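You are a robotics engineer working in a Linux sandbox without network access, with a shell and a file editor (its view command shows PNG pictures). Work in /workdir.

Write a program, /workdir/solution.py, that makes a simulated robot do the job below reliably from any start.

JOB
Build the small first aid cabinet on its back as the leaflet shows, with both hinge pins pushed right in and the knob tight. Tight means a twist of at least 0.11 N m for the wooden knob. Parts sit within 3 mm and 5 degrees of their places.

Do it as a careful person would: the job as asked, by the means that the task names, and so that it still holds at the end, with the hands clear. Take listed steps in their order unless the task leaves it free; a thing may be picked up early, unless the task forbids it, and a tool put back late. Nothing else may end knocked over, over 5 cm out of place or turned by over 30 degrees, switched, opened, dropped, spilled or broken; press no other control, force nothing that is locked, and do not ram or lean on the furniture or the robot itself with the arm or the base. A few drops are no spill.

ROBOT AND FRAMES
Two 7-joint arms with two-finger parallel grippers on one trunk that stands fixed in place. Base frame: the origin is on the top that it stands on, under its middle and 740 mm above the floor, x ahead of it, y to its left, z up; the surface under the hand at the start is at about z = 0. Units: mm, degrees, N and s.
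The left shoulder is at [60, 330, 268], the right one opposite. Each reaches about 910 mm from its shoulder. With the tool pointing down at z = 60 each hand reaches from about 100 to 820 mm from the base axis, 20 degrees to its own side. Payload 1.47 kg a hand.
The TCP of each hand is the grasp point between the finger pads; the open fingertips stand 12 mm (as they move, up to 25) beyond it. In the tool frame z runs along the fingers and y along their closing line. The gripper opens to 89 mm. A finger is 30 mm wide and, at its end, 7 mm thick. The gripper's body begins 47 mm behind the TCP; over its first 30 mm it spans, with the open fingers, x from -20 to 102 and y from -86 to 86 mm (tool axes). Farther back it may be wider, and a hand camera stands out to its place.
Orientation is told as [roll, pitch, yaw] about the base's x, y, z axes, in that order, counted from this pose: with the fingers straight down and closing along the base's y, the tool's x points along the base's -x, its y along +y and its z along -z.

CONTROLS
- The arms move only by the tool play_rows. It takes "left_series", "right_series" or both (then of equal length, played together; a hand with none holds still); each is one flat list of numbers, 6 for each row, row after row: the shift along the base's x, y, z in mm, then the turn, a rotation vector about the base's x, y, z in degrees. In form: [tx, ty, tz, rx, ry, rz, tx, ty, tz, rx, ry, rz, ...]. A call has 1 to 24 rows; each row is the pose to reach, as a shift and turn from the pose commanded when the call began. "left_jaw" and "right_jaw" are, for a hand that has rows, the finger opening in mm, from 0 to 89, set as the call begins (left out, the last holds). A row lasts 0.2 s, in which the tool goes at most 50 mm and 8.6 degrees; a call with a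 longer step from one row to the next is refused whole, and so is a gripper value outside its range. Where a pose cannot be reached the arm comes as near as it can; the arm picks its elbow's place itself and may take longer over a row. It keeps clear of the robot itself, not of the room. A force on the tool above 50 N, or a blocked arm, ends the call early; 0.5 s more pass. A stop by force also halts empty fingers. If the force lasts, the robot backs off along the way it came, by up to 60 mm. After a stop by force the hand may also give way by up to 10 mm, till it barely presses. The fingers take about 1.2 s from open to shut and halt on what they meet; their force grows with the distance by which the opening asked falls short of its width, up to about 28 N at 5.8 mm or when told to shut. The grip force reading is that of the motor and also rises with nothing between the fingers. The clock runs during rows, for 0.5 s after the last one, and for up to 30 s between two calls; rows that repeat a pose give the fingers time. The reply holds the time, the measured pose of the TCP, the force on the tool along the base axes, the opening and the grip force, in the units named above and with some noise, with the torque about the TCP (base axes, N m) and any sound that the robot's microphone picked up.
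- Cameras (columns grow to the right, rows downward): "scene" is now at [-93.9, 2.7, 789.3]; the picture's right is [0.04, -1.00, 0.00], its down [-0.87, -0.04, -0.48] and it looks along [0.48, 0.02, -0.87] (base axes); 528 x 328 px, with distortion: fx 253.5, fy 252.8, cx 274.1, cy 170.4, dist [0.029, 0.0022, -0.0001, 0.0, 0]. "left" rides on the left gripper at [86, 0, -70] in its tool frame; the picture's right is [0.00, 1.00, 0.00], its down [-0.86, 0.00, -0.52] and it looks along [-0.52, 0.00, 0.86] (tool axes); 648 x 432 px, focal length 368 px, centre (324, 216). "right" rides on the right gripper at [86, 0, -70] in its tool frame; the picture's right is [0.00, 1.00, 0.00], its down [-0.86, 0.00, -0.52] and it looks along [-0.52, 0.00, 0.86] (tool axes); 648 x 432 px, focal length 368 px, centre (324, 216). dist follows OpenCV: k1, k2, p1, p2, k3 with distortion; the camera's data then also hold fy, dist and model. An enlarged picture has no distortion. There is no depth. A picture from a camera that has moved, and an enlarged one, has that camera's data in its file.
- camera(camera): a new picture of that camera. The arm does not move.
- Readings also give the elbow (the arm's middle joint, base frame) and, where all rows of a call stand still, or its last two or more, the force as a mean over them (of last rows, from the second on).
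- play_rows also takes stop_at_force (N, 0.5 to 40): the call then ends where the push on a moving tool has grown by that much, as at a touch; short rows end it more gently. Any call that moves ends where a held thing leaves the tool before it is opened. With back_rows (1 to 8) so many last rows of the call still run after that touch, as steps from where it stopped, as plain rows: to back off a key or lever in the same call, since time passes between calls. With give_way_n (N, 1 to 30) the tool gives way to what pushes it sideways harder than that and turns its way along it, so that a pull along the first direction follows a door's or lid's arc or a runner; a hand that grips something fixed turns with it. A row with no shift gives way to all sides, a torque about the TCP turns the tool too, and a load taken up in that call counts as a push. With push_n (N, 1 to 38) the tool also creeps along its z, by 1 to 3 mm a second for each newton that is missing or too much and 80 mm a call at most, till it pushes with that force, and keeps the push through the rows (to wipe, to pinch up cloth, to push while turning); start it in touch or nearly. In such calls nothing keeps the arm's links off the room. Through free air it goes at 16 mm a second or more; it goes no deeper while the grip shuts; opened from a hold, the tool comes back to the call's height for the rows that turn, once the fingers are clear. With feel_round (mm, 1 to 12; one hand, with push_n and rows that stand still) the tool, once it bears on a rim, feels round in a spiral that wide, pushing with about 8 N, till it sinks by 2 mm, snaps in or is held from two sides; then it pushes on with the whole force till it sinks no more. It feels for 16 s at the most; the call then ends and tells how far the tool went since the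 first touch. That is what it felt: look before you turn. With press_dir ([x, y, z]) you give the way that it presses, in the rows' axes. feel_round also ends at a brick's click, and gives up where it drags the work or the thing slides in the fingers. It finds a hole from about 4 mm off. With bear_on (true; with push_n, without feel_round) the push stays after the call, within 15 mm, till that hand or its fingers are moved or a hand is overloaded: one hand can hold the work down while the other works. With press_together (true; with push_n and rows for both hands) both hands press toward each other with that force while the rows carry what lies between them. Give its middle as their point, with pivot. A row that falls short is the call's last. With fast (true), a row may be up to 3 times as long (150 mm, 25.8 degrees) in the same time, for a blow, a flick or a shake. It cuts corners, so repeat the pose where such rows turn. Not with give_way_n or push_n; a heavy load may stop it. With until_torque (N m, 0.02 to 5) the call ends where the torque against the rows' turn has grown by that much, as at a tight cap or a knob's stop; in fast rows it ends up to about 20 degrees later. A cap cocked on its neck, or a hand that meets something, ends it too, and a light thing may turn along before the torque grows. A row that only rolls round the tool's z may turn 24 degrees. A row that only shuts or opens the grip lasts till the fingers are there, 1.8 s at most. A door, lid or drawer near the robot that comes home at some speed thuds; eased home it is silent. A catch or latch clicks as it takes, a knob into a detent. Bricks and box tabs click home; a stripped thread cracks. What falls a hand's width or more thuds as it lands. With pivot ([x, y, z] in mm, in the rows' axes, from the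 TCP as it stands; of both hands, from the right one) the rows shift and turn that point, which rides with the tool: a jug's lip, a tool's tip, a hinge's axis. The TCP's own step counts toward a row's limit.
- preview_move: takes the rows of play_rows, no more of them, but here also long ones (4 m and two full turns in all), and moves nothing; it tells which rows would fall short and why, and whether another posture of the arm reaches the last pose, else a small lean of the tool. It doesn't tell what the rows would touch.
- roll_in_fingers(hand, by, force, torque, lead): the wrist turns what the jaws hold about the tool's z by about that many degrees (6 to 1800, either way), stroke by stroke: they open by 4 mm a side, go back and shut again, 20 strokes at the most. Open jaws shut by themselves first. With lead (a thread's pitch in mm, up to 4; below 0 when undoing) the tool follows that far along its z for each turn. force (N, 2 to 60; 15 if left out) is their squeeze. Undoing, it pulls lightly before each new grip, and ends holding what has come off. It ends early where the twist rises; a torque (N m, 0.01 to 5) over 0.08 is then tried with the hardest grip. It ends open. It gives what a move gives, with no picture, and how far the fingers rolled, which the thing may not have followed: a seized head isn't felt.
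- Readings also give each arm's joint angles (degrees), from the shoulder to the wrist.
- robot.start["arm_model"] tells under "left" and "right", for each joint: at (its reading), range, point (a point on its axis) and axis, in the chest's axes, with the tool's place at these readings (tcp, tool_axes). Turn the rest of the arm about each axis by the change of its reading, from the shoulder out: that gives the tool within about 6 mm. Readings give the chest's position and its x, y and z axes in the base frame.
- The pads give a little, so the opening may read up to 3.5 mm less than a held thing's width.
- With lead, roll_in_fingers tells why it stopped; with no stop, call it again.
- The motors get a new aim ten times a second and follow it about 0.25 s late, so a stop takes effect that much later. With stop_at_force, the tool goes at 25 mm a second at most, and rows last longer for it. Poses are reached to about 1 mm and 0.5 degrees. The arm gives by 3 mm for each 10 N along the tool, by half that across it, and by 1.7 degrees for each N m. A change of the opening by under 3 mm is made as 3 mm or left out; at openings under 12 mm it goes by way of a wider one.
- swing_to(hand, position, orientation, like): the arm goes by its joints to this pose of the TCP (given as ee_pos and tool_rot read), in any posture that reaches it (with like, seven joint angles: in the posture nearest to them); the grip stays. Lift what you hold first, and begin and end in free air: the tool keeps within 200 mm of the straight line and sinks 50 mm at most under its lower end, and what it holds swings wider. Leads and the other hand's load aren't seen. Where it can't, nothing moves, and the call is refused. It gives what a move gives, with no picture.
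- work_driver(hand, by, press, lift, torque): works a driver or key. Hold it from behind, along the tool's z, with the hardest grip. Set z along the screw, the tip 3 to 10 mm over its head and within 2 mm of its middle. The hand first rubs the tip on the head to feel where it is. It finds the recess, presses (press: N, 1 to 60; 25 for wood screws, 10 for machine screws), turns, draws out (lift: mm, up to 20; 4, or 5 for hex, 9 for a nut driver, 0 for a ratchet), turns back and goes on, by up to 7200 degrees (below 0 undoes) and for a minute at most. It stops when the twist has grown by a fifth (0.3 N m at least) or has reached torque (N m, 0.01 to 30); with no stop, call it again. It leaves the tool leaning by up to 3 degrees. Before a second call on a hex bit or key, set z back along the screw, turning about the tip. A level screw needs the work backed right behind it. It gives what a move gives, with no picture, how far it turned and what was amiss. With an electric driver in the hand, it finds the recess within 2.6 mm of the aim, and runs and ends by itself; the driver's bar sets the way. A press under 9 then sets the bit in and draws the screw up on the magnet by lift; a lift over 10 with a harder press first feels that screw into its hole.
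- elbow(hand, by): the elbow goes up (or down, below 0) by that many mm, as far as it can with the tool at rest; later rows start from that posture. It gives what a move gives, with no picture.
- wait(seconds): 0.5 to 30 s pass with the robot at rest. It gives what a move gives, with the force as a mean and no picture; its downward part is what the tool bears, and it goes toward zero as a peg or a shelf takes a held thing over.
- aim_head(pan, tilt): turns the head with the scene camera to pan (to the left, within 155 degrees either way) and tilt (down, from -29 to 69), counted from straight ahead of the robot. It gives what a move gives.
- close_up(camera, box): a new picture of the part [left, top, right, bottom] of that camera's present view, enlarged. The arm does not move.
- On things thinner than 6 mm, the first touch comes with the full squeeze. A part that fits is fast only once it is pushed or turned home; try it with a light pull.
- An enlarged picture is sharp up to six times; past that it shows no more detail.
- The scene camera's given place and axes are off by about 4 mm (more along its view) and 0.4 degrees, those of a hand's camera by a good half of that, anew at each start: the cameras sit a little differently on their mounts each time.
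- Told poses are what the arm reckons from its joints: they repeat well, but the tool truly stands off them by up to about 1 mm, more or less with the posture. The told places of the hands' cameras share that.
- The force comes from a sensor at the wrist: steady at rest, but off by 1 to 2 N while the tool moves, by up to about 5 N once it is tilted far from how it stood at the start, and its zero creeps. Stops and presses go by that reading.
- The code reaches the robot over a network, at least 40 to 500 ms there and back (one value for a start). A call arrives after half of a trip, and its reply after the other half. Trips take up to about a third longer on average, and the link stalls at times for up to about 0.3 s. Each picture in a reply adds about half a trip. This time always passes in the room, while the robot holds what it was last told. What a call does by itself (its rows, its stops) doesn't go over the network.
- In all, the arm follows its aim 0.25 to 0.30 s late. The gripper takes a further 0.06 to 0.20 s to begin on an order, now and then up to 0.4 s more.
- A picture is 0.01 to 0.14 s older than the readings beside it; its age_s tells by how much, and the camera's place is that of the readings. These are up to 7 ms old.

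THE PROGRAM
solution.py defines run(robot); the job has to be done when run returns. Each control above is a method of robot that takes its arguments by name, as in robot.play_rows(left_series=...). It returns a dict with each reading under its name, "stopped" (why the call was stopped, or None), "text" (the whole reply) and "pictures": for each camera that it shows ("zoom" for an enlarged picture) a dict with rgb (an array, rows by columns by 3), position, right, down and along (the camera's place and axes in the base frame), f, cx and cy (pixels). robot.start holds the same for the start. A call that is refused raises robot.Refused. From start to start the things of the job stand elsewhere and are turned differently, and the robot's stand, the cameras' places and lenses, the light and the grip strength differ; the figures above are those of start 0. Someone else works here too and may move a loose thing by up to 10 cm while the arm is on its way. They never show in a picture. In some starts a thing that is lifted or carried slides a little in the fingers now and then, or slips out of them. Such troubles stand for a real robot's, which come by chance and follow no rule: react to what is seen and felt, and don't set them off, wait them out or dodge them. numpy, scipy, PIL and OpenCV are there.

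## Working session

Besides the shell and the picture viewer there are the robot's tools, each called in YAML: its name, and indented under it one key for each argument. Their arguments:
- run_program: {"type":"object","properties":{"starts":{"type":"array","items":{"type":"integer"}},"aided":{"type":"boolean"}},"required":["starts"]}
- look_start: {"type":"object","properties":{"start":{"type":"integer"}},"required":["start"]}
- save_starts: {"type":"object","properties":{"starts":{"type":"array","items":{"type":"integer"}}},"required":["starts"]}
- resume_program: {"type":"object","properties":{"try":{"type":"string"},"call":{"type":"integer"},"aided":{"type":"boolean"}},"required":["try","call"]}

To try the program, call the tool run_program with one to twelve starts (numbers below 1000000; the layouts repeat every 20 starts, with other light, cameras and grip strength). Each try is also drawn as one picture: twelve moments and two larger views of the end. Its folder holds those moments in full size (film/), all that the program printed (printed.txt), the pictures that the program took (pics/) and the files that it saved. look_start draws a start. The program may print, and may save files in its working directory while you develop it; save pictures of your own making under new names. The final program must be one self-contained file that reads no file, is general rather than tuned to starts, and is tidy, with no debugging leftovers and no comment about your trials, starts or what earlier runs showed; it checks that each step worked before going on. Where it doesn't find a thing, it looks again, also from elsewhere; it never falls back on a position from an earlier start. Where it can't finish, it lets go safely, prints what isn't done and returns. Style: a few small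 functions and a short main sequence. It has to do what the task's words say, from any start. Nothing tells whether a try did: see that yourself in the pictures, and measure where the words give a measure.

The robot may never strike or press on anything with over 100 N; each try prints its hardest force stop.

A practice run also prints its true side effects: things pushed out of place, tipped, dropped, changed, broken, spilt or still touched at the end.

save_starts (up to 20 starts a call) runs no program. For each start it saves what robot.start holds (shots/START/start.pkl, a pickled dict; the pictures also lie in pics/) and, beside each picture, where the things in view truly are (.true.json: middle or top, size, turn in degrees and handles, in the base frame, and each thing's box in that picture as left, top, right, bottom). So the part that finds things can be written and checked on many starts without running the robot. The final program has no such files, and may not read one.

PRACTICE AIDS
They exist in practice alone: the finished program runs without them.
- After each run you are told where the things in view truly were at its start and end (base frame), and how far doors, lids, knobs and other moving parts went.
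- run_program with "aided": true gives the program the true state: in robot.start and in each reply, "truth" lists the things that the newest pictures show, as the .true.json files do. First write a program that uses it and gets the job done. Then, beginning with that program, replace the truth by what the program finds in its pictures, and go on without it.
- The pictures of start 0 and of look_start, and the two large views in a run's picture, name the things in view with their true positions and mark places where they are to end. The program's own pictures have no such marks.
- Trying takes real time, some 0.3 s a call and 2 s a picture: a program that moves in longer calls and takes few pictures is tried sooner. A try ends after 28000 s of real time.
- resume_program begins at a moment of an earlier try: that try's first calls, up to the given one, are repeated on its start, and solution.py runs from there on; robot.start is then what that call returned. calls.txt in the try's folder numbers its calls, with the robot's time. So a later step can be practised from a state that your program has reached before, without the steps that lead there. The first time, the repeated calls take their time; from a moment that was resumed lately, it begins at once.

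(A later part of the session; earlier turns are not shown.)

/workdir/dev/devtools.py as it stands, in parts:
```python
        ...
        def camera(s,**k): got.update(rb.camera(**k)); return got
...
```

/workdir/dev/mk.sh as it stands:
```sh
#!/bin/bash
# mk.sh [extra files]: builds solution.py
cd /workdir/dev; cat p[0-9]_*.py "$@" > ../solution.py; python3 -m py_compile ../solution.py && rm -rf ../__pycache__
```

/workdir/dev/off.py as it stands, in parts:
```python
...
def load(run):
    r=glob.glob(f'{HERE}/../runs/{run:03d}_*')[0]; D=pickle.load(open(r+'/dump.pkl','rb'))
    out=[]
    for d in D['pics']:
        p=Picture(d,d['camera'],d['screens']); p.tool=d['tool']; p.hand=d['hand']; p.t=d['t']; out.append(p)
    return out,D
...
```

run_program:
  starts: [103,104,105,106,107,108,109,110,111,113]
  aided: false

```text
start 103: the program ran to its end; ended at 1717 s after 788 calls; force stops 0; side effects: none; picture: runs/044_start103/film.png
truly, at the start (base frame, mm): cabinet back panel middle [373.0, 38.0, 6.0], turned -94.0 degrees; hinge side middle [284.0, 301.0, 47.0], turned 169.0 degrees; plain side middle [275.0, 251.0, 41.0], turned 169.0 degrees; end board middle [315.0, 468.0, 46.0], turned -101.0 degrees; grooved shelf middle [299.0, 381.0, 42.0], turned -101.0 degrees; end board middle [307.0, 424.0, 46.0], turned -101.0 degrees; grooved shelf middle [291.0, 338.0, 42.0], turned -101.0 degrees; divider middle [361.0, -428.0, 30.0], turned 5.0 degrees; guard rail middle [144.0, 46.0, 6.0], turned 16.0 degrees; guard rail middle [200.0, -75.0, 6.0], turned 0.0 degrees; guard rail middle [239.0, -36.0, 6.0], turned 3.0 degrees; glazed cabinet door middle [367.0, -247.0, 30.0], turned -176.0 degrees; hinge pin middle [221.0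, -440.0, 13.0], turned -85.0 degrees; hinge pin middle [266.0, -436.0, 13.0], turned -85.0 degrees; wooden knob middle [505.0, -426.0, 15.0], turned -114.0 degrees; door rest middle [368.0, -254.0, 9.0], turned 4.0 degrees
truly, at the end (base frame, mm): cabinet back panel middle [373.0, 36.0, 6.0], turned -93.0 degrees; hinge side middle [283.0, 41.0, 46.0], turned -93.0 degrees; plain side middle [456.0, 31.0, 40.0], turned 87.0 degrees; end board middle [366.0, -90.0, 45.0], turned -93.0 degrees; grooved shelf middle [370.0, -6.0, 41.0], turned 87.0 degrees; end board middle [381.0, 162.0, 45.0], turned -93.0 degrees; grooved shelf middle [376.0, 78.0, 41.0], turned -93.0 degrees; divider middle [373.0, 36.0, 37.0], turned 86.0 degrees; guard rail middle [379.0, 136.0, 72.0], turned 87.0 degrees; guard rail middle [374.0, 52.0, 72.0], turned -93.0 degrees; guard rail middle [369.0, -32.0, 72.0], turned -93.0 degrees; glazed cabinet door middle [365.0, 36.0, 90.0], turned -93.0 degrees; wooden knob middle [443.0, 32.0, 105.0], turned 161.0 degrees; red knob middle [305.0, 565.0, 16.0], turned -90.0 degrees; pin block middle [306.0, -433.0, 8.0], turned -86.0 degrees; short glazing bead middle [415.0, 560.0, 9.0], turned -90.0 degrees

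start 104: the program ran to its end; ended at 1634 s after 819 calls; force stops 0; side effects: none; picture: runs/044_start104/film.png
truly, at the start (base frame, mm): cabinet back panel middle [381.0, -75.0, 6.0], turned -92.0 degrees; hinge side middle [295.0, 208.0, 47.0], turned 163.0 degrees; plain side middle [280.0, 160.0, 41.0], turned 163.0 degrees; end board middle [345.0, 370.0, 46.0], turned -107.0 degrees; grooved shelf middle [319.0, 286.0, 42.0], turned -107.0 degrees; end board middle [332.0, 328.0, 46.0], turned -107.0 degrees; grooved shelf middle [306.0, 244.0, 42.0], turned -107.0 degrees; divider middle [303.0, -513.0, 30.0], turned -3.0 degrees; guard rail middle [145.0, -48.0, 6.0], turned -9.0 degrees; guard rail middle [188.0, -230.0, 6.0], turned -2.0 degrees; guard rail middle [224.0, -59.0, 6.0], turned -1.0 degrees; glazed cabinet door middle [367.0, -344.0, 30.0], turned -179.0 degrees; wooden knob middle [593.0, -488.0, 15.0], turned -67.0 degrees; door rest middle [367.0, -350.0, 9.0], turned 1.0 degrees; board stand middle [312.0, 265.0, 15.0], turned -107.0 degrees; leaflet middle [629.0, -80.0, 133.0], turned -90.0 degrees
truly, at the end (base frame, mm): cabinet back panel middle [381.0, -77.0, 6.0], turned -91.0 degrees; hinge side middle [291.0, -75.0, 46.0], turned -91.0 degrees; plain side middle [464.0, -79.0, 40.0], turned 89.0 degrees; end board middle [379.0, -203.0, 45.0], turned -91.0 degrees; grooved shelf middle [380.0, -119.0, 41.0], turned 89.0 degrees; end board middle [383.0, 49.0, 45.0], turned -91.0 degrees; grooved shelf middle [382.0, -35.0, 41.0], turned -91.0 degrees; divider middle [380.0, -77.0, 37.0], turned 89.0 degrees; guard rail middle [384.0, 23.0, 72.0], turned -91.0 degrees; guard rail middle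 [382.0, -61.0, 72.0], turned -91.0 degrees; guard rail middle [379.0, -145.0, 72.0], turned -91.0 degrees; glazed cabinet door middle [374.0, -76.0, 90.0], turned -91.0 degrees; wooden knob middle [452.0, -77.0, 105.0], turned -153.0 degrees; red knob middle [305.0, 465.0, 16.0], turned -90.0 degrees; pin block middle [248.0, -511.0, 8.0], turned -93.0 degrees; long glazing bead middle [380.0, 550.0, 9.0], turned 0.0 degrees

start 105: the program ran to its end; ended at 1834 s after 857 calls; force stops 0; side effects: none; picture: runs/044_start105/film.png
truly, at the start (base frame, mm): cabinet back panel middle [384.0, -8.0, 6.0], turned -90.0 degrees; hinge side middle [356.0, 246.0, 47.0], turned 179.0 degrees; plain side middle [355.0, 195.0, 41.0], turned 179.0 degrees; end board middle [360.0, 415.0, 46.0], turned -91.0 degrees; grooved shelf middle [358.0, 327.0, 42.0], turned -91.0 degrees; end board middle [359.0, 371.0, 46.0], turned -91.0 degrees; grooved shelf middle [357.0, 283.0, 42.0], turned -91.0 degrees; divider middle [360.0, -489.0, 30.0], turned -13.0 degrees; guard rail middle [150.0, -1.0, 6.0], turned 7.0 degrees; guard rail middle [200.0, -125.0, 6.0], turned 0.0 degrees; guard rail middle [244.0, -39.0, 6.0], turned 7.0 degrees; glazed cabinet door middle [362.0, -273.0, 30.0], turned -180.0 degrees; hinge pin middle [223.0, -457.0, 13.0], turned -103.0 degrees; hinge pin middle [267.0, -468.0, 13.0], turned -103.0 degrees; wooden knob middle [503.0, -420.0, 15.0], turned -102.0 degrees; board stand middle [357.0, 305.0, 15.0], turned -91.0 degrees
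truly, at the end (base frame, mm): cabinet back panel middle [382.0, -6.0, 6.0], turned -89.0 degrees; hinge side middle [292.0, -8.0, 46.0], turned -89.0 degrees; plain side middle [465.0, -4.0, 40.0], turned 91.0 degrees; end board middle [384.0, -132.0, 45.0], turned -89.0 degrees; grooved shelf middle [383.0, -48.0, 41.0], turned 91.0 degrees; end board middle [380.0, 120.0, 45.0], turned -89.0 degrees; grooved shelf middle [382.0, 36.0, 41.0], turned -89.0 degrees; divider middle [382.0, -5.0, 37.0], turned 91.0 degrees; guard rail middle [382.0, 10.0, 72.0], turned -89.0 degrees; guard rail middle [382.0, -74.0, 72.0], turned -89.0 degrees; glazed cabinet door middle [374.0, -8.0, 90.0], turned -89.0 degrees; wooden knob middle [452.0, -7.0, 105.0], turned 171.0 degrees; red knob middle [305.0, 515.0, 16.0], turned -90.0 degrees; pin block middle [306.0, -476.0, 8.0], turned -103.0 degrees; short glazing bead middle [415.0, 510.0, 9.0], turned -90.0 degrees; short glazing bead middle [415.0, 555.0, 9.0], turned -90.0 degrees

start 106: the program ran to its end; ended at 1696 s after 854 calls; force stops 0; side effects: none; picture: runs/044_start106/film.png
truly, at the start (base frame, mm): cabinet back panel middle [399.0, 51.0, 6.0], turned -81.0 degrees; hinge side middle [398.0, 303.0, 47.0], turned -180.0 degrees; plain side middle [398.0, 252.0, 41.0], turned -180.0 degrees; end board middle [397.0, 472.0, 46.0], turned -90.0 degrees; grooved shelf middle [397.0, 384.0, 42.0], turned -90.0 degrees; end board middle [397.0, 428.0, 46.0], turned -90.0 degrees; grooved shelf middle [397.0, 340.0, 42.0], turned -90.0 degrees; divider middle [355.0, -398.0, 30.0], turned 13.0 degrees; guard rail middle [177.0, 169.0, 6.0], turned 11.0 degrees; guard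 rail middle [186.0, -141.0, 6.0], turned -4.0 degrees; guard rail middle [222.0, -31.0, 6.0], turned 1.0 degrees; glazed cabinet door middle [374.0, -243.0, 30.0], turned -178.0 degrees; hinge pin middle [218.0, -429.0, 13.0], turned -77.0 degrees; hinge pin middle [262.0, -419.0, 13.0], turned -77.0 degrees; wooden knob middle [486.0, -386.0, 15.0], turned -99.0 degrees; board stand middle [397.0, 362.0, 15.0], turned -90.0 degrees
truly, at the end (base frame, mm): cabinet back panel middle [397.0, 52.0, 6.0], turned -81.0 degrees; hinge side middle [308.0, 38.0, 46.0], turned -81.0 degrees; plain side middle [480.0, 66.0, 40.0], turned 99.0 degrees; end board middle [417.0, -72.0, 45.0], turned -81.0 degrees; grooved shelf middle [404.0, 11.0, 41.0], turned 99.0 degrees; end board middle [378.0, 177.0, 45.0], turned -81.0 degrees; grooved shelf middle [391.0, 94.0, 41.0], turned -81.0 degrees; divider middle [398.0, 52.0, 37.0], turned 99.0 degrees; guard rail middle [395.0, 68.0, 72.0], turned 99.0 degrees; guard rail middle [382.0, 151.0, 72.0], turned -81.0 degrees; guard rail middle [408.0, -14.0, 72.0], turned -81.0 degrees; glazed cabinet door middle [389.0, 52.0, 90.0], turned -81.0 degrees; wooden knob middle [466.0, 64.0, 105.0], turned -174.0 degrees; red knob middle [305.0, 565.0, 16.0], turned -90.0 degrees; pin block middle [301.0, -410.0, 8.0], turned -77.0 degrees; short glazing bead middle [415.0, 560.0, 9.0], turned -90.0 degrees

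start 107: the program ran to its end; ended at 1671 s after 812 calls; force stops 0; side effects: none; picture: runs/044_start107/film.png
truly, at the start (base frame, mm): cabinet back panel middle [394.0, 38.0, 6.0], turned -86.0 degrees; hinge side middle [363.0, 300.0, 47.0], turned -166.0 degrees; plain side middle [375.0, 251.0, 41.0], turned -166.0 degrees; end board middle [323.0, 464.0, 46.0], turned -76.0 degrees; grooved shelf middle [343.0, 379.0, 42.0], turned -76.0 degrees; end board middle [333.0, 421.0, 46.0], turned -76.0 degrees; grooved shelf middle [354.0, 336.0, 42.0], turned -76.0 degrees; divider middle [350.0, -406.0, 30.0], turned 3.0 degrees; guard rail middle [189.0, 129.0, 6.0], turned 5.0 degrees; guard rail middle [158.0, -84.0, 6.0], turned 17.0 degrees; guard rail middle [231.0, 46.0, 6.0], turned 5.0 degrees; glazed cabinet door middle [360.0, -238.0, 30.0], turned 180.0 degrees; hinge pin middle [210.0, -413.0, 13.0], turned -87.0 degrees; hinge pin middle [255.0, -411.0, 13.0], turned -87.0 degrees; wooden knob middle [574.0, -393.0, 15.0], turned -127.0 degrees; board stand middle [349.0, 357.0, 15.0], turned -76.0 degrees
truly, at the end (base frame, mm): cabinet back panel middle [393.0, 39.0, 6.0], turned -86.0 degrees; hinge side middle [303.0, 33.0, 46.0], turned -86.0 degrees; plain side middle [476.0, 45.0, 40.0], turned 94.0 degrees; end board middle [401.0, -87.0, 45.0], turned -86.0 degrees; grooved shelf middle [396.0, -3.0, 41.0], turned 94.0 degrees; end board middle [386.0, 165.0, 45.0], turned -86.0 degrees; grooved shelf middle [391.0, 81.0, 41.0], turned -86.0 degrees; divider middle [393.0, 39.0, 37.0], turned 94.0 degrees; guard rail middle [392.0, 55.0, 72.0], turned 94.0 degrees; guard rail middle [386.0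, 139.0, 72.0], turned -86.0 degrees; guard rail middle [397.0, -29.0, 72.0], turned 94.0 degrees; glazed cabinet door middle [385.0, 37.0, 90.0], turned -86.0 degrees; wooden knob middle [462.0, 42.0, 105.0], turned 147.0 degrees; red knob middle [305.0, 565.0, 16.0], turned -90.0 degrees; pin block middle [295.0, -409.0, 8.0], turned -87.0 degrees; short glazing bead middle [415.0, 560.0, 9.0], turned -90.0 degrees

start 108: the program ran to its end; ended at 1940 s after 827 calls; force stops 0; side effects: none; picture: runs/044_start108/film.png
truly, at the start (base frame, mm): cabinet back panel middle [372.0, 39.0, 6.0], turned -90.0 degrees; hinge side middle [354.0, 293.0, 47.0], turned -166.0 degrees; plain side middle [366.0, 244.0, 41.0], turned -166.0 degrees; end board middle [313.0, 457.0, 46.0], turned -76.0 degrees; grooved shelf middle [334.0, 372.0, 42.0], turned -76.0 degrees; end board middle [323.0, 414.0, 46.0], turned -76.0 degrees; grooved shelf middle [345.0, 329.0, 42.0], turned -76.0 degrees; divider middle [374.0, -434.0, 30.0], turned 0.0 degrees; guard rail middle [131.0, 41.0, 6.0], turned 18.0 degrees; guard rail middle [192.0, -95.0, 6.0], turned 6.0 degrees; guard rail middle [211.0, 90.0, 6.0], turned -7.0 degrees; glazed cabinet door middle [365.0, -249.0, 30.0], turned 177.0 degrees; hinge pin middle [234.0, -434.0, 13.0], turned -90.0 degrees; hinge pin middle [279.0, -434.0, 13.0], turned -90.0 degrees; wooden knob middle [547.0, -395.0, 15.0], turned -52.0 degrees; door rest middle [365.0, -256.0, 9.0], turned -3.0 degrees
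truly, at the end (base frame, mm): cabinet back panel middle [372.0, 33.0, 6.0], turned -88.0 degrees; hinge side middle [282.0, 30.0, 46.0], turned -88.0 degrees; plain side middle [455.0, 37.0, 40.0], turned 92.0 degrees; end board middle [377.0, -92.0, 45.0], turned -88.0 degrees; grooved shelf middle [374.0, -8.0, 41.0], turned 92.0 degrees; end board middle [368.0, 160.0, 45.0], turned -88.0 degrees; grooved shelf middle [371.0, 76.0, 41.0], turned -88.0 degrees; divider middle [373.0, 33.0, 37.0], turned 92.0 degrees; guard rail middle [369.0, 133.0, 72.0], turned 92.0 degrees; guard rail middle [372.0, 50.0, 72.0], turned -88.0 degrees; guard rail middle [375.0, -34.0, 72.0], turned 92.0 degrees; glazed cabinet door middle [364.0, 32.0, 90.0], turned -88.0 degrees; hinge pin middle [280.0, -99.0, 84.0], turned -86.0 degrees; hinge pin middle [270.0, 158.0, 84.0], turned 91.0 degrees; wooden knob middle [442.0, 35.0, 105.0], turned -139.0 degrees; red knob middle [305.0, 565.0, 16.0], turned -90.0 degrees

start 109: the program ran to its end; ended at 1684 s after 847 calls; force stops 0; side effects: none; picture: runs/044_start109/film.png
truly, at the start (base frame, mm): cabinet back panel middle [367.0, 45.0, 6.0], turned -88.0 degrees; hinge side middle [339.0, 307.0, 47.0], turned 168.0 degrees; plain side middle [328.0, 257.0, 41.0], turned 168.0 degrees; end board middle [373.0, 472.0, 46.0], turned -102.0 degrees; grooved shelf middle [355.0, 386.0, 42.0], turned -102.0 degrees; end board middle [364.0, 429.0, 46.0], turned -102.0 degrees; grooved shelf middle [346.0, 343.0, 42.0], turned -102.0 degrees; divider middle [367.0, -418.0, 30.0], turned -13.0 degrees; guard rail middle [141.0, 31.0, 6.0], turned 10.0 degrees; guard rail middle [193.0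, -109.0, 6.0], turned 2.0 degrees; guard rail middle [239.0, 28.0, 6.0], turned 4.0 degrees; glazed cabinet door middle [360.0, -238.0, 30.0], turned 180.0 degrees; wooden knob middle [496.0, -375.0, 15.0], turned -109.0 degrees; leaflet middle [633.0, 37.0, 133.0], turned -90.0 degrees; board stand middle [351.0, 365.0, 15.0], turned -102.0 degrees; door rest middle [360.0, -245.0, 9.0], turned 0.0 degrees
truly, at the end (base frame, mm): cabinet back panel middle [366.0, 45.0, 6.0], turned -88.0 degrees; hinge side middle [277.0, 40.0, 46.0], turned -88.0 degrees; plain side middle [450.0, 48.0, 40.0], turned 92.0 degrees; end board middle [372.0, -81.0, 45.0], turned -87.0 degrees; grooved shelf middle [369.0, 3.0, 41.0], turned 93.0 degrees; end board middle [361.0, 171.0, 45.0], turned -87.0 degrees; grooved shelf middle [365.0, 87.0, 41.0], turned -87.0 degrees; divider middle [367.0, 44.0, 37.0], turned 93.0 degrees; guard rail middle [362.0, 144.0, 72.0], turned 93.0 degrees; guard rail middle [365.0, 61.0, 72.0], turned -87.0 degrees; guard rail middle [369.0, -23.0, 72.0], turned 93.0 degrees; glazed cabinet door middle [359.0, 43.0, 90.0], turned -87.0 degrees; hinge pin middle [265.0, 168.0, 84.0], turned 91.0 degrees; hinge pin middle [275.0, -88.0, 84.0], turned -87.0 degrees; wooden knob middle [437.0, 46.0, 105.0], turned 167.0 degrees; red knob middle [305.0, 565.0, 16.0], turned -90.0 degrees

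start 110: the program ran to its end; ended at 1820 s after 894 calls; force stops 5, the hardest at 94 N; side effects: none; picture: runs/044_start110/film.png
truly, at the start (base frame, mm): cabinet back panel middle [385.0, 20.0, 6.0], turned -90.0 degrees; hinge side middle [365.0, 252.0, 47.0], turned 180.0 degrees; plain side middle [365.0, 201.0, 41.0], turned 180.0 degrees; end board middle [366.0, 421.0, 46.0], turned -90.0 degrees; grooved shelf middle [365.0, 333.0, 42.0], turned -90.0 degrees; end board middle [365.0, 377.0, 46.0], turned -90.0 degrees; grooved shelf middle [365.0, 289.0, 42.0], turned -90.0 degrees; divider middle [355.0, -451.0, 30.0], turned -28.0 degrees; guard rail middle [191.0, 158.0, 6.0], turned -6.0 degrees; guard rail middle [156.0, -40.0, 6.0], turned 22.0 degrees; guard rail middle [224.0, -36.0, 6.0], turned -4.0 degrees; glazed cabinet door middle [360.0, -238.0, 30.0], turned 180.0 degrees; hinge pin middle [231.0, -386.0, 13.0], turned -118.0 degrees; hinge pin middle [271.0, -407.0, 13.0], turned -118.0 degrees; wooden knob middle [577.0, -288.0, 15.0], turned -128.0 degrees; leaflet middle [622.0, 19.0, 133.0], turned -90.0 degrees
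truly, at the end (base frame, mm): cabinet back panel middle [385.0, 20.0, 6.0], turned -90.0 degrees; hinge side middle [294.0, 21.0, 46.0], turned -90.0 degrees; plain side middle [468.0, 20.0, 40.0], turned 90.0 degrees; end board middle [385.0, -106.0, 45.0], turned -90.0 degrees; grooved shelf middle [385.0, -22.0, 41.0], turned 90.0 degrees; end board middle [386.0, 146.0, 45.0], turned -90.0 degrees; grooved shelf middle [386.0, 62.0, 41.0], turned -90.0 degrees; divider middle [386.0, 21.0, 37.0], turned 90.0 degrees; guard rail middle [385.0, 36.0, 72.0], turned 90.0 degrees; guard rail middle [386.0, 120.0, 72.0], turned -90.0 degrees; guard rail middle [385.0, -47.0, 72.0], turned -90.0 degrees; glazed cabinet door middle [376.0, 21.0, 90.0], turned -90.0 degrees; wooden knob middle [454.0, 21.0, 105.0], turned 132.0 degrees; red knob middle [305.0, 565.0, 16.0], turned -90.0 degrees; pin block middle [306.0, -425.0, 8.0], turned -117.0 degrees; short glazing bead middle [415.0, 560.0, 9.0], turned -90.0 degrees

start 111: the program ran to its end; ended at 2328 s after 1171 calls; force stops 0; side effects: none; picture: runs/044_start111/film.png
truly, at the start (base frame, mm): cabinet back panel middle [386.0, -49.0, 6.0], turned -95.0 degrees; hinge side middle [337.0, 201.0, 47.0], turned -167.0 degrees; plain side middle [348.0, 152.0, 41.0], turned -167.0 degrees; end board middle [300.0, 367.0, 46.0], turned -77.0 degrees; grooved shelf middle [319.0, 281.0, 42.0], turned -77.0 degrees; end board middle [310.0, 324.0, 46.0], turned -77.0 degrees; grooved shelf middle [329.0, 238.0, 42.0], turned -77.0 degrees; divider middle [241.0, -483.0, 30.0], turned 12.0 degrees; guard rail middle [191.0, 9.0, 6.0], turned 19.0 degrees; guard rail middle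 [162.0, -207.0, 6.0], turned -18.0 degrees; guard rail middle [250.0, -52.0, 6.0], turned 1.0 degrees; glazed cabinet door middle [366.0, -327.0, 30.0], turned 178.0 degrees; wooden knob middle [365.0, -497.0, 15.0], turned -84.0 degrees; door rest middle [366.0, -334.0, 9.0], turned -2.0 degrees; leaflet middle [629.0, -80.0, 133.0], turned -90.0 degrees; board stand middle [324.0, 259.0, 15.0], turned -77.0 degrees
truly, at the end (base frame, mm): cabinet back panel middle [385.0, -50.0, 6.0], turned -95.0 degrees; hinge side middle [295.0, -43.0, 46.0], turned -95.0 degrees; plain side middle [468.0, -56.0, 40.0], turned 85.0 degrees; end board middle [375.0, -175.0, 45.0], turned -94.0 degrees; grooved shelf middle [382.0, -92.0, 41.0], turned 86.0 degrees; end board middle [395.0, 76.0, 45.0], turned -94.0 degrees; grooved shelf middle [388.0, -8.0, 41.0], turned -94.0 degrees; divider middle [385.0, -49.0, 37.0], turned 85.0 degrees; guard rail middle [387.0, -34.0, 72.0], turned 86.0 degrees; guard rail middle [393.0, 50.0, 72.0], turned -94.0 degrees; guard rail middle [380.0, -118.0, 72.0], turned -94.0 degrees; glazed cabinet door middle [377.0, -50.0, 90.0], turned -95.0 degrees; wooden knob middle [455.0, -57.0, 105.0], turned -136.0 degrees; red knob middle [305.0, 465.0, 16.0], turned -90.0 degrees; long glazing bead middle [380.0, 550.0, 9.0], turned 0.0 degrees; first aid sign middle [230.0, 540.0, 6.0], turned 180.0 degrees

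start 113: the program ran to its end; ended at 1563 s after 794 calls; force stops 0; side effects: none; picture: runs/044_start113/film.png
truly, at the start (base frame, mm): cabinet back panel middle [405.0, -68.0, 6.0], turned -97.0 degrees; hinge side middle [303.0, 206.0, 47.0], turned 164.0 degrees; plain side middle [289.0, 158.0, 41.0], turned 164.0 degrees; end board middle [351.0, 369.0, 46.0], turned -106.0 degrees; grooved shelf middle [326.0, 284.0, 42.0], turned -106.0 degrees; end board middle [339.0, 327.0, 46.0], turned -106.0 degrees; grooved shelf middle [314.0, 242.0, 42.0], turned -106.0 degrees; divider middle [347.0, -571.0, 30.0], turned -35.0 degrees; guard rail middle [130.0, -51.0, 6.0], turned -18.0 degrees; guard rail middle [196.0, -195.0, 6.0], turned -2.0 degrees; guard rail middle [223.0, 0.0, 6.0], turned -13.0 degrees; glazed cabinet door middle [374.0, -338.0, 30.0], turned 179.0 degrees; hinge pin middle [269.0, -517.0, 13.0], turned -125.0 degrees; wooden knob middle [546.0, -500.0, 15.0], turned -105.0 degrees; board stand middle [320.0, 263.0, 15.0], turned -106.0 degrees; leaflet middle [629.0, -80.0, 133.0], turned -90.0 degrees
truly, at the end (base frame, mm): cabinet back panel middle [405.0, -67.0, 6.0], turned -97.0 degrees; hinge side middle [315.0, -56.0, 46.0], turned -98.0 degrees; plain side middle [487.0, -77.0, 40.0], turned 83.0 degrees; end board middle [389.0, -192.0, 45.0], turned -97.0 degrees; grooved shelf middle [399.0, -109.0, 41.0], turned 83.0 degrees; end board middle [421.0, 58.0, 45.0], turned -97.0 degrees; grooved shelf middle [410.0, -25.0, 41.0], turned -97.0 degrees; divider middle [404.0, -66.0, 37.0], turned 83.0 degrees; guard rail middle [418.0, 32.0, 72.0], turned -97.0 degrees; guard rail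 middle [408.0, -51.0, 72.0], turned -97.0 degrees; guard rail middle [397.0, -134.0, 72.0], turned -97.0 degrees; glazed cabinet door middle [396.0, -66.0, 90.0], turned -97.0 degrees; wooden knob middle [473.0, -77.0, 105.0], turned 165.0 degrees; red knob middle [305.0, 465.0, 16.0], turned -90.0 degrees; pin block middle [301.0, -539.0, 8.0], turned -125.0 degrees; long glazing bead middle [380.0, 550.0, 9.0], turned 0.0 degrees
```

```bash
cd /workdir/runs; for d in 044_*; do echo "$d: $(cat $d/printed.txt 2>/dev/null | head -5)"; done; ls 044_start110 044_start110/film; head -5 044_start110/calls.txt; grep -n -i -E "force|stop" 044_start110/calls.txt | grep -v stop_at_force | head -30
```

```text
044_start103: 
044_start104: 
044_start105: 
044_start106: 
044_start107: 
044_start108: 
044_start109: 
044_start110: 
044_start111: 
044_start113: 
044_start110:
calls.txt
film
film.png
pics
printed.txt
solution.py

044_start110/film:
00_0s.png
01_54s.png
02_106s.png
03_170s.png
04_272s.png
05_434s.png
06_600s.png
07_787s.png
08_974s.png
09_1204s.png
10_1486s.png
11_1820s.png
1 4.1 s play_rows
2 5.5 s play_rows
3 7.8 s swing_to
4 13.1 s play_rows
5 17.3 s play_rows
```

```bash
cd /workdir/dev; ./mk.sh devtools.py; python3 - <<'E'
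import re
L=[l.split() for l in open('/workdir/runs/044_start110/calls.txt')]
print([ (l[0],l[1],l[3]) for l in L if l[3] not in('play_rows','camera','preview_move')])
E
```

```text
[('3', '7.8', 'swing_to'), ('6', '18.7', 'elbow'), ('11', '27.1', 'elbow'), ('29', '58.0', 'elbow'), ('31', '60.3', 'elbow'), ('33', '65.8', 'elbow'), ('38', '73.8', 'elbow'), ('56', '104.6', 'elbow'), ('58', '106.9', 'elbow'), ('60', '112.1', 'elbow'), ('62', '115.0', 'swing_to'), ('70', '129.3', 'elbow'), ('77', '140.5', 'elbow'), ('80', '144.9', 'elbow'), ('85', '156.4', 'elbow'), ('88', '161.9', 'elbow'), ('105', '192.7', 'elbow'), ('107', '195.0', 'elbow'), ('109', '200.4', 'elbow'), ('111', '204.0', 'swing_to'), ('119', '217.3', 'elbow'), ('126', '228.7', 'elbow'), ('129', '232.6', 'elbow'), ('132', '238.2', 'elbow'), ('137', '249.7', 'elbow'), ('140', '255.2', 'elbow'), ('155', '280.2', 'elbow'), ('157', '282.5', 'elbow'), ('160', '291.1', 'elbow'), ('169', '304.6', 'elbow'), ('182', '332.9', 'elbow'), ('183', '334.0', 'elbow'), ('202', '373.2', 'elbow'), ('204', '375.5', 'elbow'), ('206', '381.6', 'elbow'), ('215', '395.7', 'elbow'), ('222', '407.1', 'elbow'), ('225', '413.0', 'elbow'), ('230', '424.6', 'elbow'), ('231', '425.7', 'elbow'), ('246', '452.0', 'elbow'), ('248', '454.3', 'elbow'), ('250', '459.3', 'elbow'), ('259', '473.0', 'elbow'), ('270', '492.2', 'elbow'), ('273', '496.6', 'elbow'), ('276', '501.1', 'elbow'), ('277', '502.2', 'elbow'), ('292', '530.5', 'elbow'), ('294', '532.8', 'elbow'), ('296', '537.7', 'elbow'), ('298', '540.6', 'swing_to'), ('306', '552.5', 'elbow'), ('313', '564.0', 'elbow'), ('316', '567.6', 'elbow'), ('321', '577.0', 'elbow'), ('324', '581.8', 'elbow'), ('349', '632.4', 'elbow'), ('358', '645.9', 'elbow'), ('365', '657.2', 'elbow'), ('368', '661.4',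 'elbow'), ('375', '679.4', 'elbow'), ('378', '683.5', 'elbow'), ('383', '694.7', 'elbow'), ('386', '700.7', 'elbow'), ('403', '734.1', 'elbow'), ('408', '742.6', 'elbow'), ('413', '750.6', 'elbow'), ('424', '769.6', 'elbow'), ('427', '781.2', 'elbow'), ('429', '788.4', 'elbow'), ('431', '793.6', 'elbow'), ('447', '825.1', 'elbow'), ('449', '827.2', 'elbow'), ('451', '833.3', 'elbow'), ('456', '841.7', 'elbow'), ('461', '849.8', 'elbow'), ('465', '859.2', 'elbow'), ('467', '862.9', 'swing_to'), ('470', '867.6', 'elbow'), ('502', '941.9', 'elbow'), ('504', '945.5', 'swing_to'), ('508', '952.2', 'elbow'), ('513', '958.3', 'elbow'), ('540', '1021.0', 'elbow'), ('542', '1023.9', 'swing_to'), ('550', '1039.5', 'elbow'), ('561', '1069.4', 'elbow'), ('563', '1074.9', 'elbow'), ('578', '1103.3', 'elbow'), ('581', '1109.9', 'swing_to'), ('598', '1143.6', 'elbow'), ('600', '1149.0', 'elbow'), ('603', '1158.1', 'elbow'), ('604', '1159.2', 'elbow'), ('646', '1215.5', 'elbow'), ('651', '1222.0', 'elbow'), ('663', '1239.9', 'elbow'), ('665', '1243.3', 'elbow'), ('668', '1256.8', 'elbow'), ('670', '1262.4', 'elbow'), ('675', '1279.7', 'elbow'), ('717', '1347.7', 'elbow'), ('719', '1350.0', 'elbow'), ('721', '1356.0', 'elbow'), ('723', '1358.8', 'swing_to'), ('744', '1393.0', 'elbow'), ('749', '1400.9', 'elbow'), ('751', '1405.8', 'elbow'), ('788', '1454.6', 'elbow'), ('793', '1460.1', 'elbow'), ('795', '1462.6', 'elbow'), ('798', '1471.1', 'elbow'), ('803', '1479.4', 'elbow'), ('808', '1487.7', 'elbow'), ('839', '1554.7', 'elbow'), ('851', '1644.0', 'roll_in_fingers'), ('855', '1737.3', 'roll_in_fingers'), ('857', '1742.1', 'swing_to'), ('861', '1750.4', 'elbow'), ('866', '1759.1', 'elbow'), ('868', '1762.3', 'elbow'), ('872', '1765.4', 'elbow'), ('874', '1768.7', 'elbow'), ('877', '1778.6',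 'elbow'), ('885', '1803.7', 'roll_in_fingers'), ('892', '1816.1', 'elbow'), ('894', '1819.8', 'swing_to')]
```

run_program:
  starts: [110,111]
  aided: true

```text
start 110: the program ran to its end; ended at 1593 s after 763 calls; force stops 0; side effects: none; picture: runs/045_start110/film.png
truly, at the start (base frame, mm): cabinet back panel middle [385.0, 20.0, 6.0], turned -90.0 degrees; hinge side middle [365.0, 252.0, 47.0], turned 180.0 degrees; plain side middle [365.0, 201.0, 41.0], turned 180.0 degrees; end board middle [366.0, 421.0, 46.0], turned -90.0 degrees; grooved shelf middle [365.0, 333.0, 42.0], turned -90.0 degrees; end board middle [365.0, 377.0, 46.0], turned -90.0 degrees; grooved shelf middle [365.0, 289.0, 42.0], turned -90.0 degrees; divider middle [355.0, -451.0, 30.0], turned -28.0 degrees; guard rail middle [191.0, 158.0, 6.0], turned -6.0 degrees; guard rail middle [156.0, -40.0, 6.0], turned 22.0 degrees; guard rail middle [224.0, -36.0, 6.0], turned -4.0 degrees; glazed cabinet door middle [360.0, -238.0, 30.0], turned 180.0 degrees; hinge pin middle [231.0, -386.0, 13.0], turned -118.0 degrees; hinge pin middle [271.0, -407.0, 13.0], turned -118.0 degrees; wooden knob middle [577.0, -288.0, 15.0], turned -128.0 degrees; leaflet middle [622.0, 19.0, 133.0], turned -90.0 degrees
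truly, at the end (base frame, mm): cabinet back panel middle [385.0, 19.0, 6.0], turned -90.0 degrees; hinge side middle [295.0, 19.0, 46.0], turned -90.0 degrees; plain side middle [468.0, 20.0, 40.0], turned 90.0 degrees; end board middle [385.0, -106.0, 45.0], turned -90.0 degrees; grooved shelf middle [385.0, -23.0, 41.0], turned 90.0 degrees; end board middle [384.0, 146.0, 45.0], turned -90.0 degrees; grooved shelf middle [385.0, 62.0, 41.0], turned -90.0 degrees; divider middle [385.0, 19.0, 37.0], turned 90.0 degrees; guard rail middle [385.0, 35.0, 72.0], turned 90.0 degrees; guard rail middle [385.0, 119.0, 72.0], turned -89.0 degrees; guard rail middle [385.0, -49.0, 72.0], turned -89.0 degrees; glazed cabinet door middle [377.0, 18.0, 90.0], turned -90.0 degrees; wooden knob middle [455.0, 18.0, 105.0], turned 148.0 degrees; red knob middle [305.0, 565.0, 16.0], turned -90.0 degrees; pin block middle [306.0, -425.0, 8.0], turned -117.0 degrees; short glazing bead middle [415.0, 560.0, 9.0], turned -90.0 degrees
end 1591.2 141 pics

start 111: the program ran to its end; ended at 1768 s after 826 calls; force stops 0; side effects: none; picture: runs/045_start111/film.png
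truly, at the start (base frame, mm): cabinet back panel middle [386.0, -49.0, 6.0], turned -95.0 degrees; hinge side middle [337.0, 201.0, 47.0], turned -167.0 degrees; plain side middle [348.0, 152.0, 41.0], turned -167.0 degrees; end board middle [300.0, 367.0, 46.0], turned -77.0 degrees; grooved shelf middle [319.0, 281.0, 42.0], turned -77.0 degrees; end board middle [310.0, 324.0, 46.0], turned -77.0 degrees; grooved shelf middle [329.0, 238.0, 42.0], turned -77.0 degrees; divider middle [241.0, -483.0, 30.0], turned 12.0 degrees; guard rail middle [191.0, 9.0, 6.0], turned 19.0 degrees; guard rail middle [162.0, -207.0, 6.0], turned -18.0 degrees; guard rail middle [250.0, -52.0, 6.0], turned 1.0 degrees; glazed cabinet door middle [366.0, -327.0, 30.0], turned 178.0 degrees; wooden knob middle [365.0, -497.0, 15.0], turned -84.0 degrees; door rest middle [366.0, -334.0, 9.0], turned -2.0 degrees; leaflet middle [629.0, -80.0, 133.0], turned -90.0 degrees; board stand middle [324.0, 259.0, 15.0], turned -77.0 degrees
truly, at the end (base frame, mm): cabinet back panel middle [385.0, -50.0, 6.0], turned -94.0 degrees; hinge side middle [296.0, -44.0, 46.0], turned -94.0 degrees; plain side middle [469.0, -56.0, 40.0], turned 86.0 degrees; end board middle [377.0, -175.0, 45.0], turned -94.0 degrees; grooved shelf middle [383.0, -92.0, 41.0], turned 86.0 degrees; end board middle [395.0, 76.0, 45.0], turned -94.0 degrees; grooved shelf middle [389.0, -8.0, 41.0], turned -94.0 degrees; divider middle [385.0, -49.0, 37.0], turned 86.0 degrees; guard rail middle [387.0, -34.0, 72.0], turned 86.0 degrees; guard rail middle [393.0, 50.0, 72.0], turned -94.0 degrees; guard rail middle [381.0, -118.0, 72.0], turned -94.0 degrees; glazed cabinet door middle [378.0, -51.0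, 90.0], turned -94.0 degrees; wooden knob middle [456.0, -57.0, 105.0], turned -169.0 degrees; red knob middle [305.0, 465.0, 16.0], turned -90.0 degrees; long glazing bead middle [380.0, 550.0, 9.0], turned 0.0 degrees; first aid sign middle [230.0, 540.0, 6.0], turned 180.0 degrees
1000 TROUBLE no hand can bring the rail from where it lies
end 1767.9 147 pics
```

```bash
cd /workdir/runs; sed -n '835,894p' 044_start110/calls.txt | tr '\n' ';'; echo; ls 044_start110/pics | tail -24; cat /workdir/dev/v.py; cat /workdir/dev/res.py
```

```text
835 1541.6 s play_rows;836 1547.0 s play_rows;837 1552.4 s play_rows;838 1553.6 s play_rows;839 1554.7 s elbow;840 1561.0 s play_rows;841 1565.3 s play_rows;842 1566.3 s play_rows;843 1568.1 s play_rows;844 1568.4 s camera;845 1570.4 s play_rows;846 1574.9 s play_rows;847 1577.5 s play_rows;848 1580.0 s play_rows;849 1582.9 s play_rows;850 1584.2 s play_rows;851 1644.0 s roll_in_fingers;852 1649.2 s play_rows;853 1654.4 s play_rows;854 1655.8 s play_rows;855 1737.3 s roll_in_fingers;856 1738.4 s play_rows;857 1742.1 s swing_to;858 1744.3 s play_rows;859 1744.5 s preview_move;860 1748.9 s play_rows;861 1750.4 s elbow;862 1752.6 s play_rows;863 1752.8 s camera;864 1757.8 s play_rows;865 1758.0 s preview_move;866 1759.1 s elbow;867 1761.2 s play_rows;868 1762.3 s elbow;869 1763.7 s play_rows;870 1764.0 s camera;871 1764.3 s preview_move;872 1765.4 s elbow;873 1767.4 s play_rows;874 1768.7 s elbow;875 1770.1 s play_rows;876 1770.3 s camera;877 1778.6 s elbow;878 1782.0 s play_rows;879 1783.4 s play_rows;880 1785.2 s play_rows;881 1785.5 s camera;882 1787.0 s play_rows;883 1790.2 s play_rows;884 1791.8 s play_rows;885 1803.7 s roll_in_fingers;886 1804.9 s play_rows;887 1806.9 s play_rows;888 1808.2 s play_rows;889 1809.7 s play_rows;890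 1810.0 s camera;891 1814.7 s play_rows;892 1816.1 s elbow;893 1818.3 s play_rows;894 1819.8 s swing_to;
840_right.json
840_right.png
853_right.json
853_right.png
867_right.json
867_right.png
874_right.json
874_right.png
878_right.json
878_right.png
891_right.json
891_right.png
908_right.json
908_right.png
929_right.json
929_right.png
936_right.json
936_right.png
942_right.json
942_right.png
947_right.json
947_right.png
956_right.json
956_right.png
from rv import *
# v.py run:start:n ... [k]
ims=[]; k=float(os.environ.get('K',1))
for a in sys.argv[1:]:
    run,s,n=a.split(':'); P,D=loadr(int(run),s); n=int(n); p=P[n]
    im=Image.fromarray(p.rgb.astype(np.uint8)).resize((int(648*k),int(432*k)),Image.BICUBIC)
    if not os.environ.get('RAW'):
      for f in D['fits']:
        if f['n']==n: im=overlay(p,shape_of(D,f),f['T'],f['screens'],k=k,im=im)
    ImageDraw.Draw(im).text((5,5),a,fill='yellow'); ims.append(im)
mont(ims,int(os.environ.get('C',3)))
# res.py RUN START PICN  -> state.py with restored(robot)
import pickle,sys,numpy as np
run,start,n=map(int,sys.argv[1:4])
D=pickle.load(open(f'/workdir/runs/{run:03d}_start{start}/dump.pkl','rb'))
P=D['pics']; m={}
for p in P[:max(n+1,20)]: m[p['hand']]=(np.linalg.inv(p['tool'])@p['camera']).tolist()
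F=[f for f in D['fits'] if f['n']<=n and f['who']=='refit'][-1]
T=F['T'].copy(); yaw=np.degrees(np.arctan2(T[1,0],T[0,0]))
built=[f for f in D['fits'] if f['n']<=n][-1]['built']
parts=[(s,p.tolist()) for s,p in D['parts'][:built]]
held=P[n]['held']
open('state.py','w').write(f'''
def restored(robot):
    hs=[]
    for name in ('left','right'):
        h=Hand.__new__(Hand); h.robot,h.name,h.side=robot,name,1 if name=='left' else -1
        h.shoulder=np.array([60,330*h.side]); h.reading=robot.start; h.mount=np.array({m}[name]); h.part=h.held=h.way=None; hs.append(h)
    c=Cabinet(); c.pose=pose({T[0,3]},{T[1,3]},{F['guess'][2,3]},{yaw}); c.parts=[(globals()[s],np.array(p)) for s,p in {parts}]
    hs[{int(P[n]['hand']=='right')}].held=np.array({None if held is None else held.tolist()})
    return hs[0],hs[1],c
''')
print(built,[s for s,_ in parts],P[n]['t'],P[n]['part'])
```

```bash
cd /workdir/runs/044_start110; python3 - <<'E'
from PIL import Image, ImageDraw
import json
fs=['908','929','936','942','947','956']
W=Image.new('RGB',(648*3,432*2))
for i,f in enumerate(fs):
    im=Image.open(f'pics/{f}_right.png').convert('RGB'); ImageDraw.Draw(im).text((5,5),f,fill='yellow'); W.paste(im,(648*(i%3),432*(i//3)))
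W.save('/workdir/pics/a.png')
print(json.load(open('pics/908_right.json')))
E
```

```text
{'position': [368.6, 21.4, 253.6], 'right': [0.0021, 1.0, 0.0004], 'down': [0.9327, -0.0021, 0.3606], 'along': [0.3607, -0.0004, -0.9327], 'f': 367.9, 'cx': 324.0, 'cy': 216.0, 'age_s': 0.125}
```

View /workdir/pics/a.png

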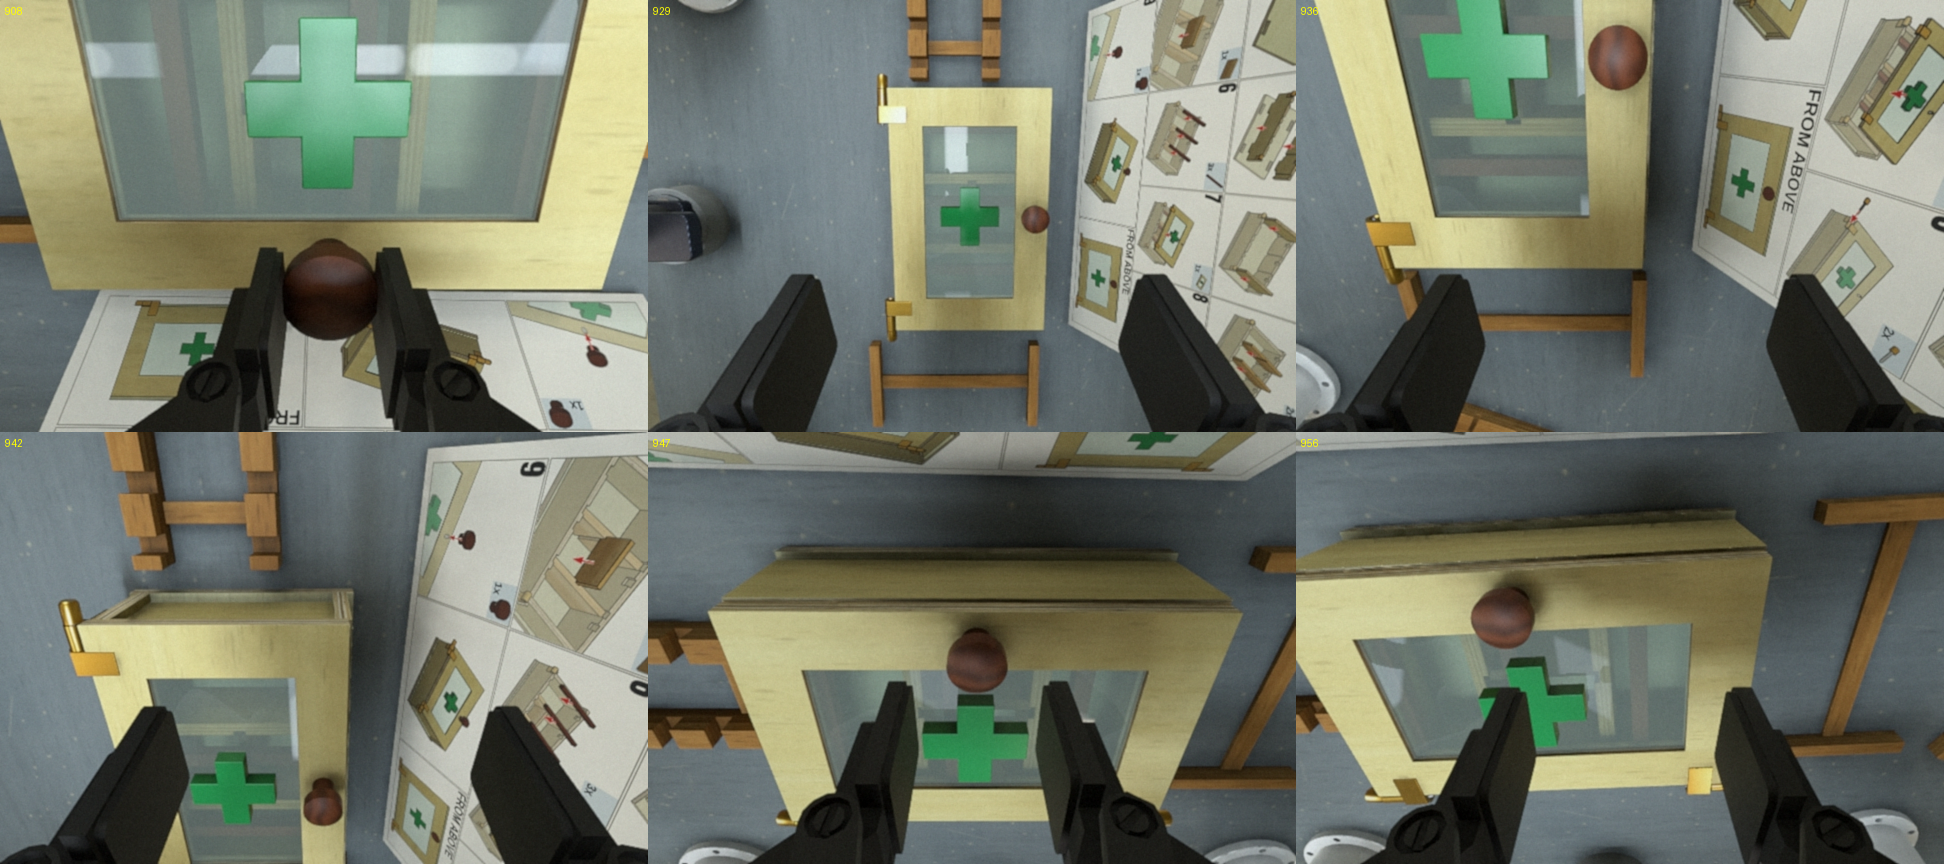

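```bash
cd /workdir; cat > solution.py <<'E'
def run(robot):
    print(robot.start["text"][:2500])
E
```

```text
(no output)
```

resume_program:
  try: "runs/044_start110"
  call: 855

```text
start 110: the program ran to its end; ended at 1737 s after 0 calls; force stops 5, the hardest at 94 N; side effects: cab knob is still touched; picture: runs/046_start110/film.png
truly, at the start (base frame, mm): cabinet back panel middle [385.0, 20.0, 6.0], turned -90.0 degrees; hinge side middle [365.0, 252.0, 47.0], turned 180.0 degrees; plain side middle [365.0, 201.0, 41.0], turned 180.0 degrees; end board middle [366.0, 421.0, 46.0], turned -90.0 degrees; grooved shelf middle [365.0, 333.0, 42.0], turned -90.0 degrees; end board middle [365.0, 377.0, 46.0], turned -90.0 degrees; grooved shelf middle [365.0, 289.0, 42.0], turned -90.0 degrees; divider middle [355.0, -451.0, 30.0], turned -28.0 degrees; guard rail middle [191.0, 158.0, 6.0], turned -6.0 degrees; guard rail middle [156.0, -40.0, 6.0], turned 22.0 degrees; guard rail middle [224.0, -36.0, 6.0], turned -4.0 degrees; glazed cabinet door middle [360.0, -238.0, 30.0], turned 180.0 degrees; hinge pin middle [231.0, -386.0, 13.0], turned -118.0 degrees; hinge pin middle [271.0, -407.0, 13.0], turned -118.0 degrees; wooden knob middle [577.0, -288.0, 15.0], turned -128.0 degrees; leaflet middle [622.0, 19.0, 133.0], turned -90.0 degrees
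truly, at the end (base frame, mm): cabinet back panel middle [385.0, 20.0, 6.0], turned -90.0 degrees; hinge side middle [295.0, 21.0, 46.0], turned -90.0 degrees; plain side middle [468.0, 20.0, 40.0], turned 90.0 degrees; end board middle [385.0, -106.0, 45.0], turned -90.0 degrees; grooved shelf middle [385.0, -22.0, 41.0], turned 90.0 degrees; end board middle [386.0, 146.0, 45.0], turned -90.0 degrees; grooved shelf middle [386.0, 62.0, 41.0], turned -90.0 degrees; divider middle [386.0, 21.0, 37.0], turned 90.0 degrees; guard rail middle [386.0, 36.0, 72.0], turned 90.0 degrees; guard rail middle [386.0, 120.0, 72.0], turned -90.0 degrees; guard rail middle [385.0, -47.0, 72.0], turned -90.0 degrees; glazed cabinet door middle [376.0, 21.0, 90.0], turned -90.0 degrees; wooden knob middle [454.0, 21.0, 105.0], turned 131.0 degrees; leaflet middle [625.0, 55.0, 133.0], turned -91.0 degrees; red knob middle [305.0, 565.0, 16.0], turned -90.0 degrees; door rest middle [360.0, -245.0, 9.0], turned 0.0 degrees
t: 1737.3
left_ee_pos: [309.8, 500.0, 300.5]
left_tool_rot: [-0.1, -0.1, 90.0]
left_contact_force: [-0.1, -0.2, 0.1]
left_mean force: [-0.12, -0.15, 0.04]
left_ft_torque: [0.03, -0.02, 0.02]
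left_grip_width: 60.2
left_finger_force: 0.2
left_joint angles: [-32.5, -35.1, -1.3, 136.3, -0.8, 78.7, -123.4]
left_elbow: [-46.9, 263.1, 538.2]
right_ee_pos: [461.6, 19.5, 144.9]
right_tool_rot: [-4.2, -8.8, -152.8]
right_contact_force: [-0.2, 0.2, 0.1]
right_mean force: [0.66, -0.13, 1.23]
right_ft_torque: [-0.05, 0.02, 0.01]
right_grip_width: 0.0
right_finger_force: 18.8
right_joint angles: [27.6, 22.8, 12.9, 100.5, 1.1, 64.9, 12.4]
right_elbow: [196.9, -245.0, 518.0]
chest position: [0.1, 0.1, 268.1]
chest axes: [[1.0, 0.0, 0.0], [0.0, 1.0, 0.0], [0.0, 0.0, 1.0]]
head pan, tilt: [-3.0, 61.0]
stops so far: 6, the hardest at 94 N
fingers rolled: 1107.0
strokes: 7
stopped: the grip shut on nothing
```

```bash
cd /workdir; cat > solution.py <<'E'
def show(r): print('\n'.join(l for l in r["text"].split('\n') if not l.startswith(('left','chest','head'))))
def run(robot):
    show(robot.start)
    robot.camera(camera='scene')
E
```

```text
(no output)
```

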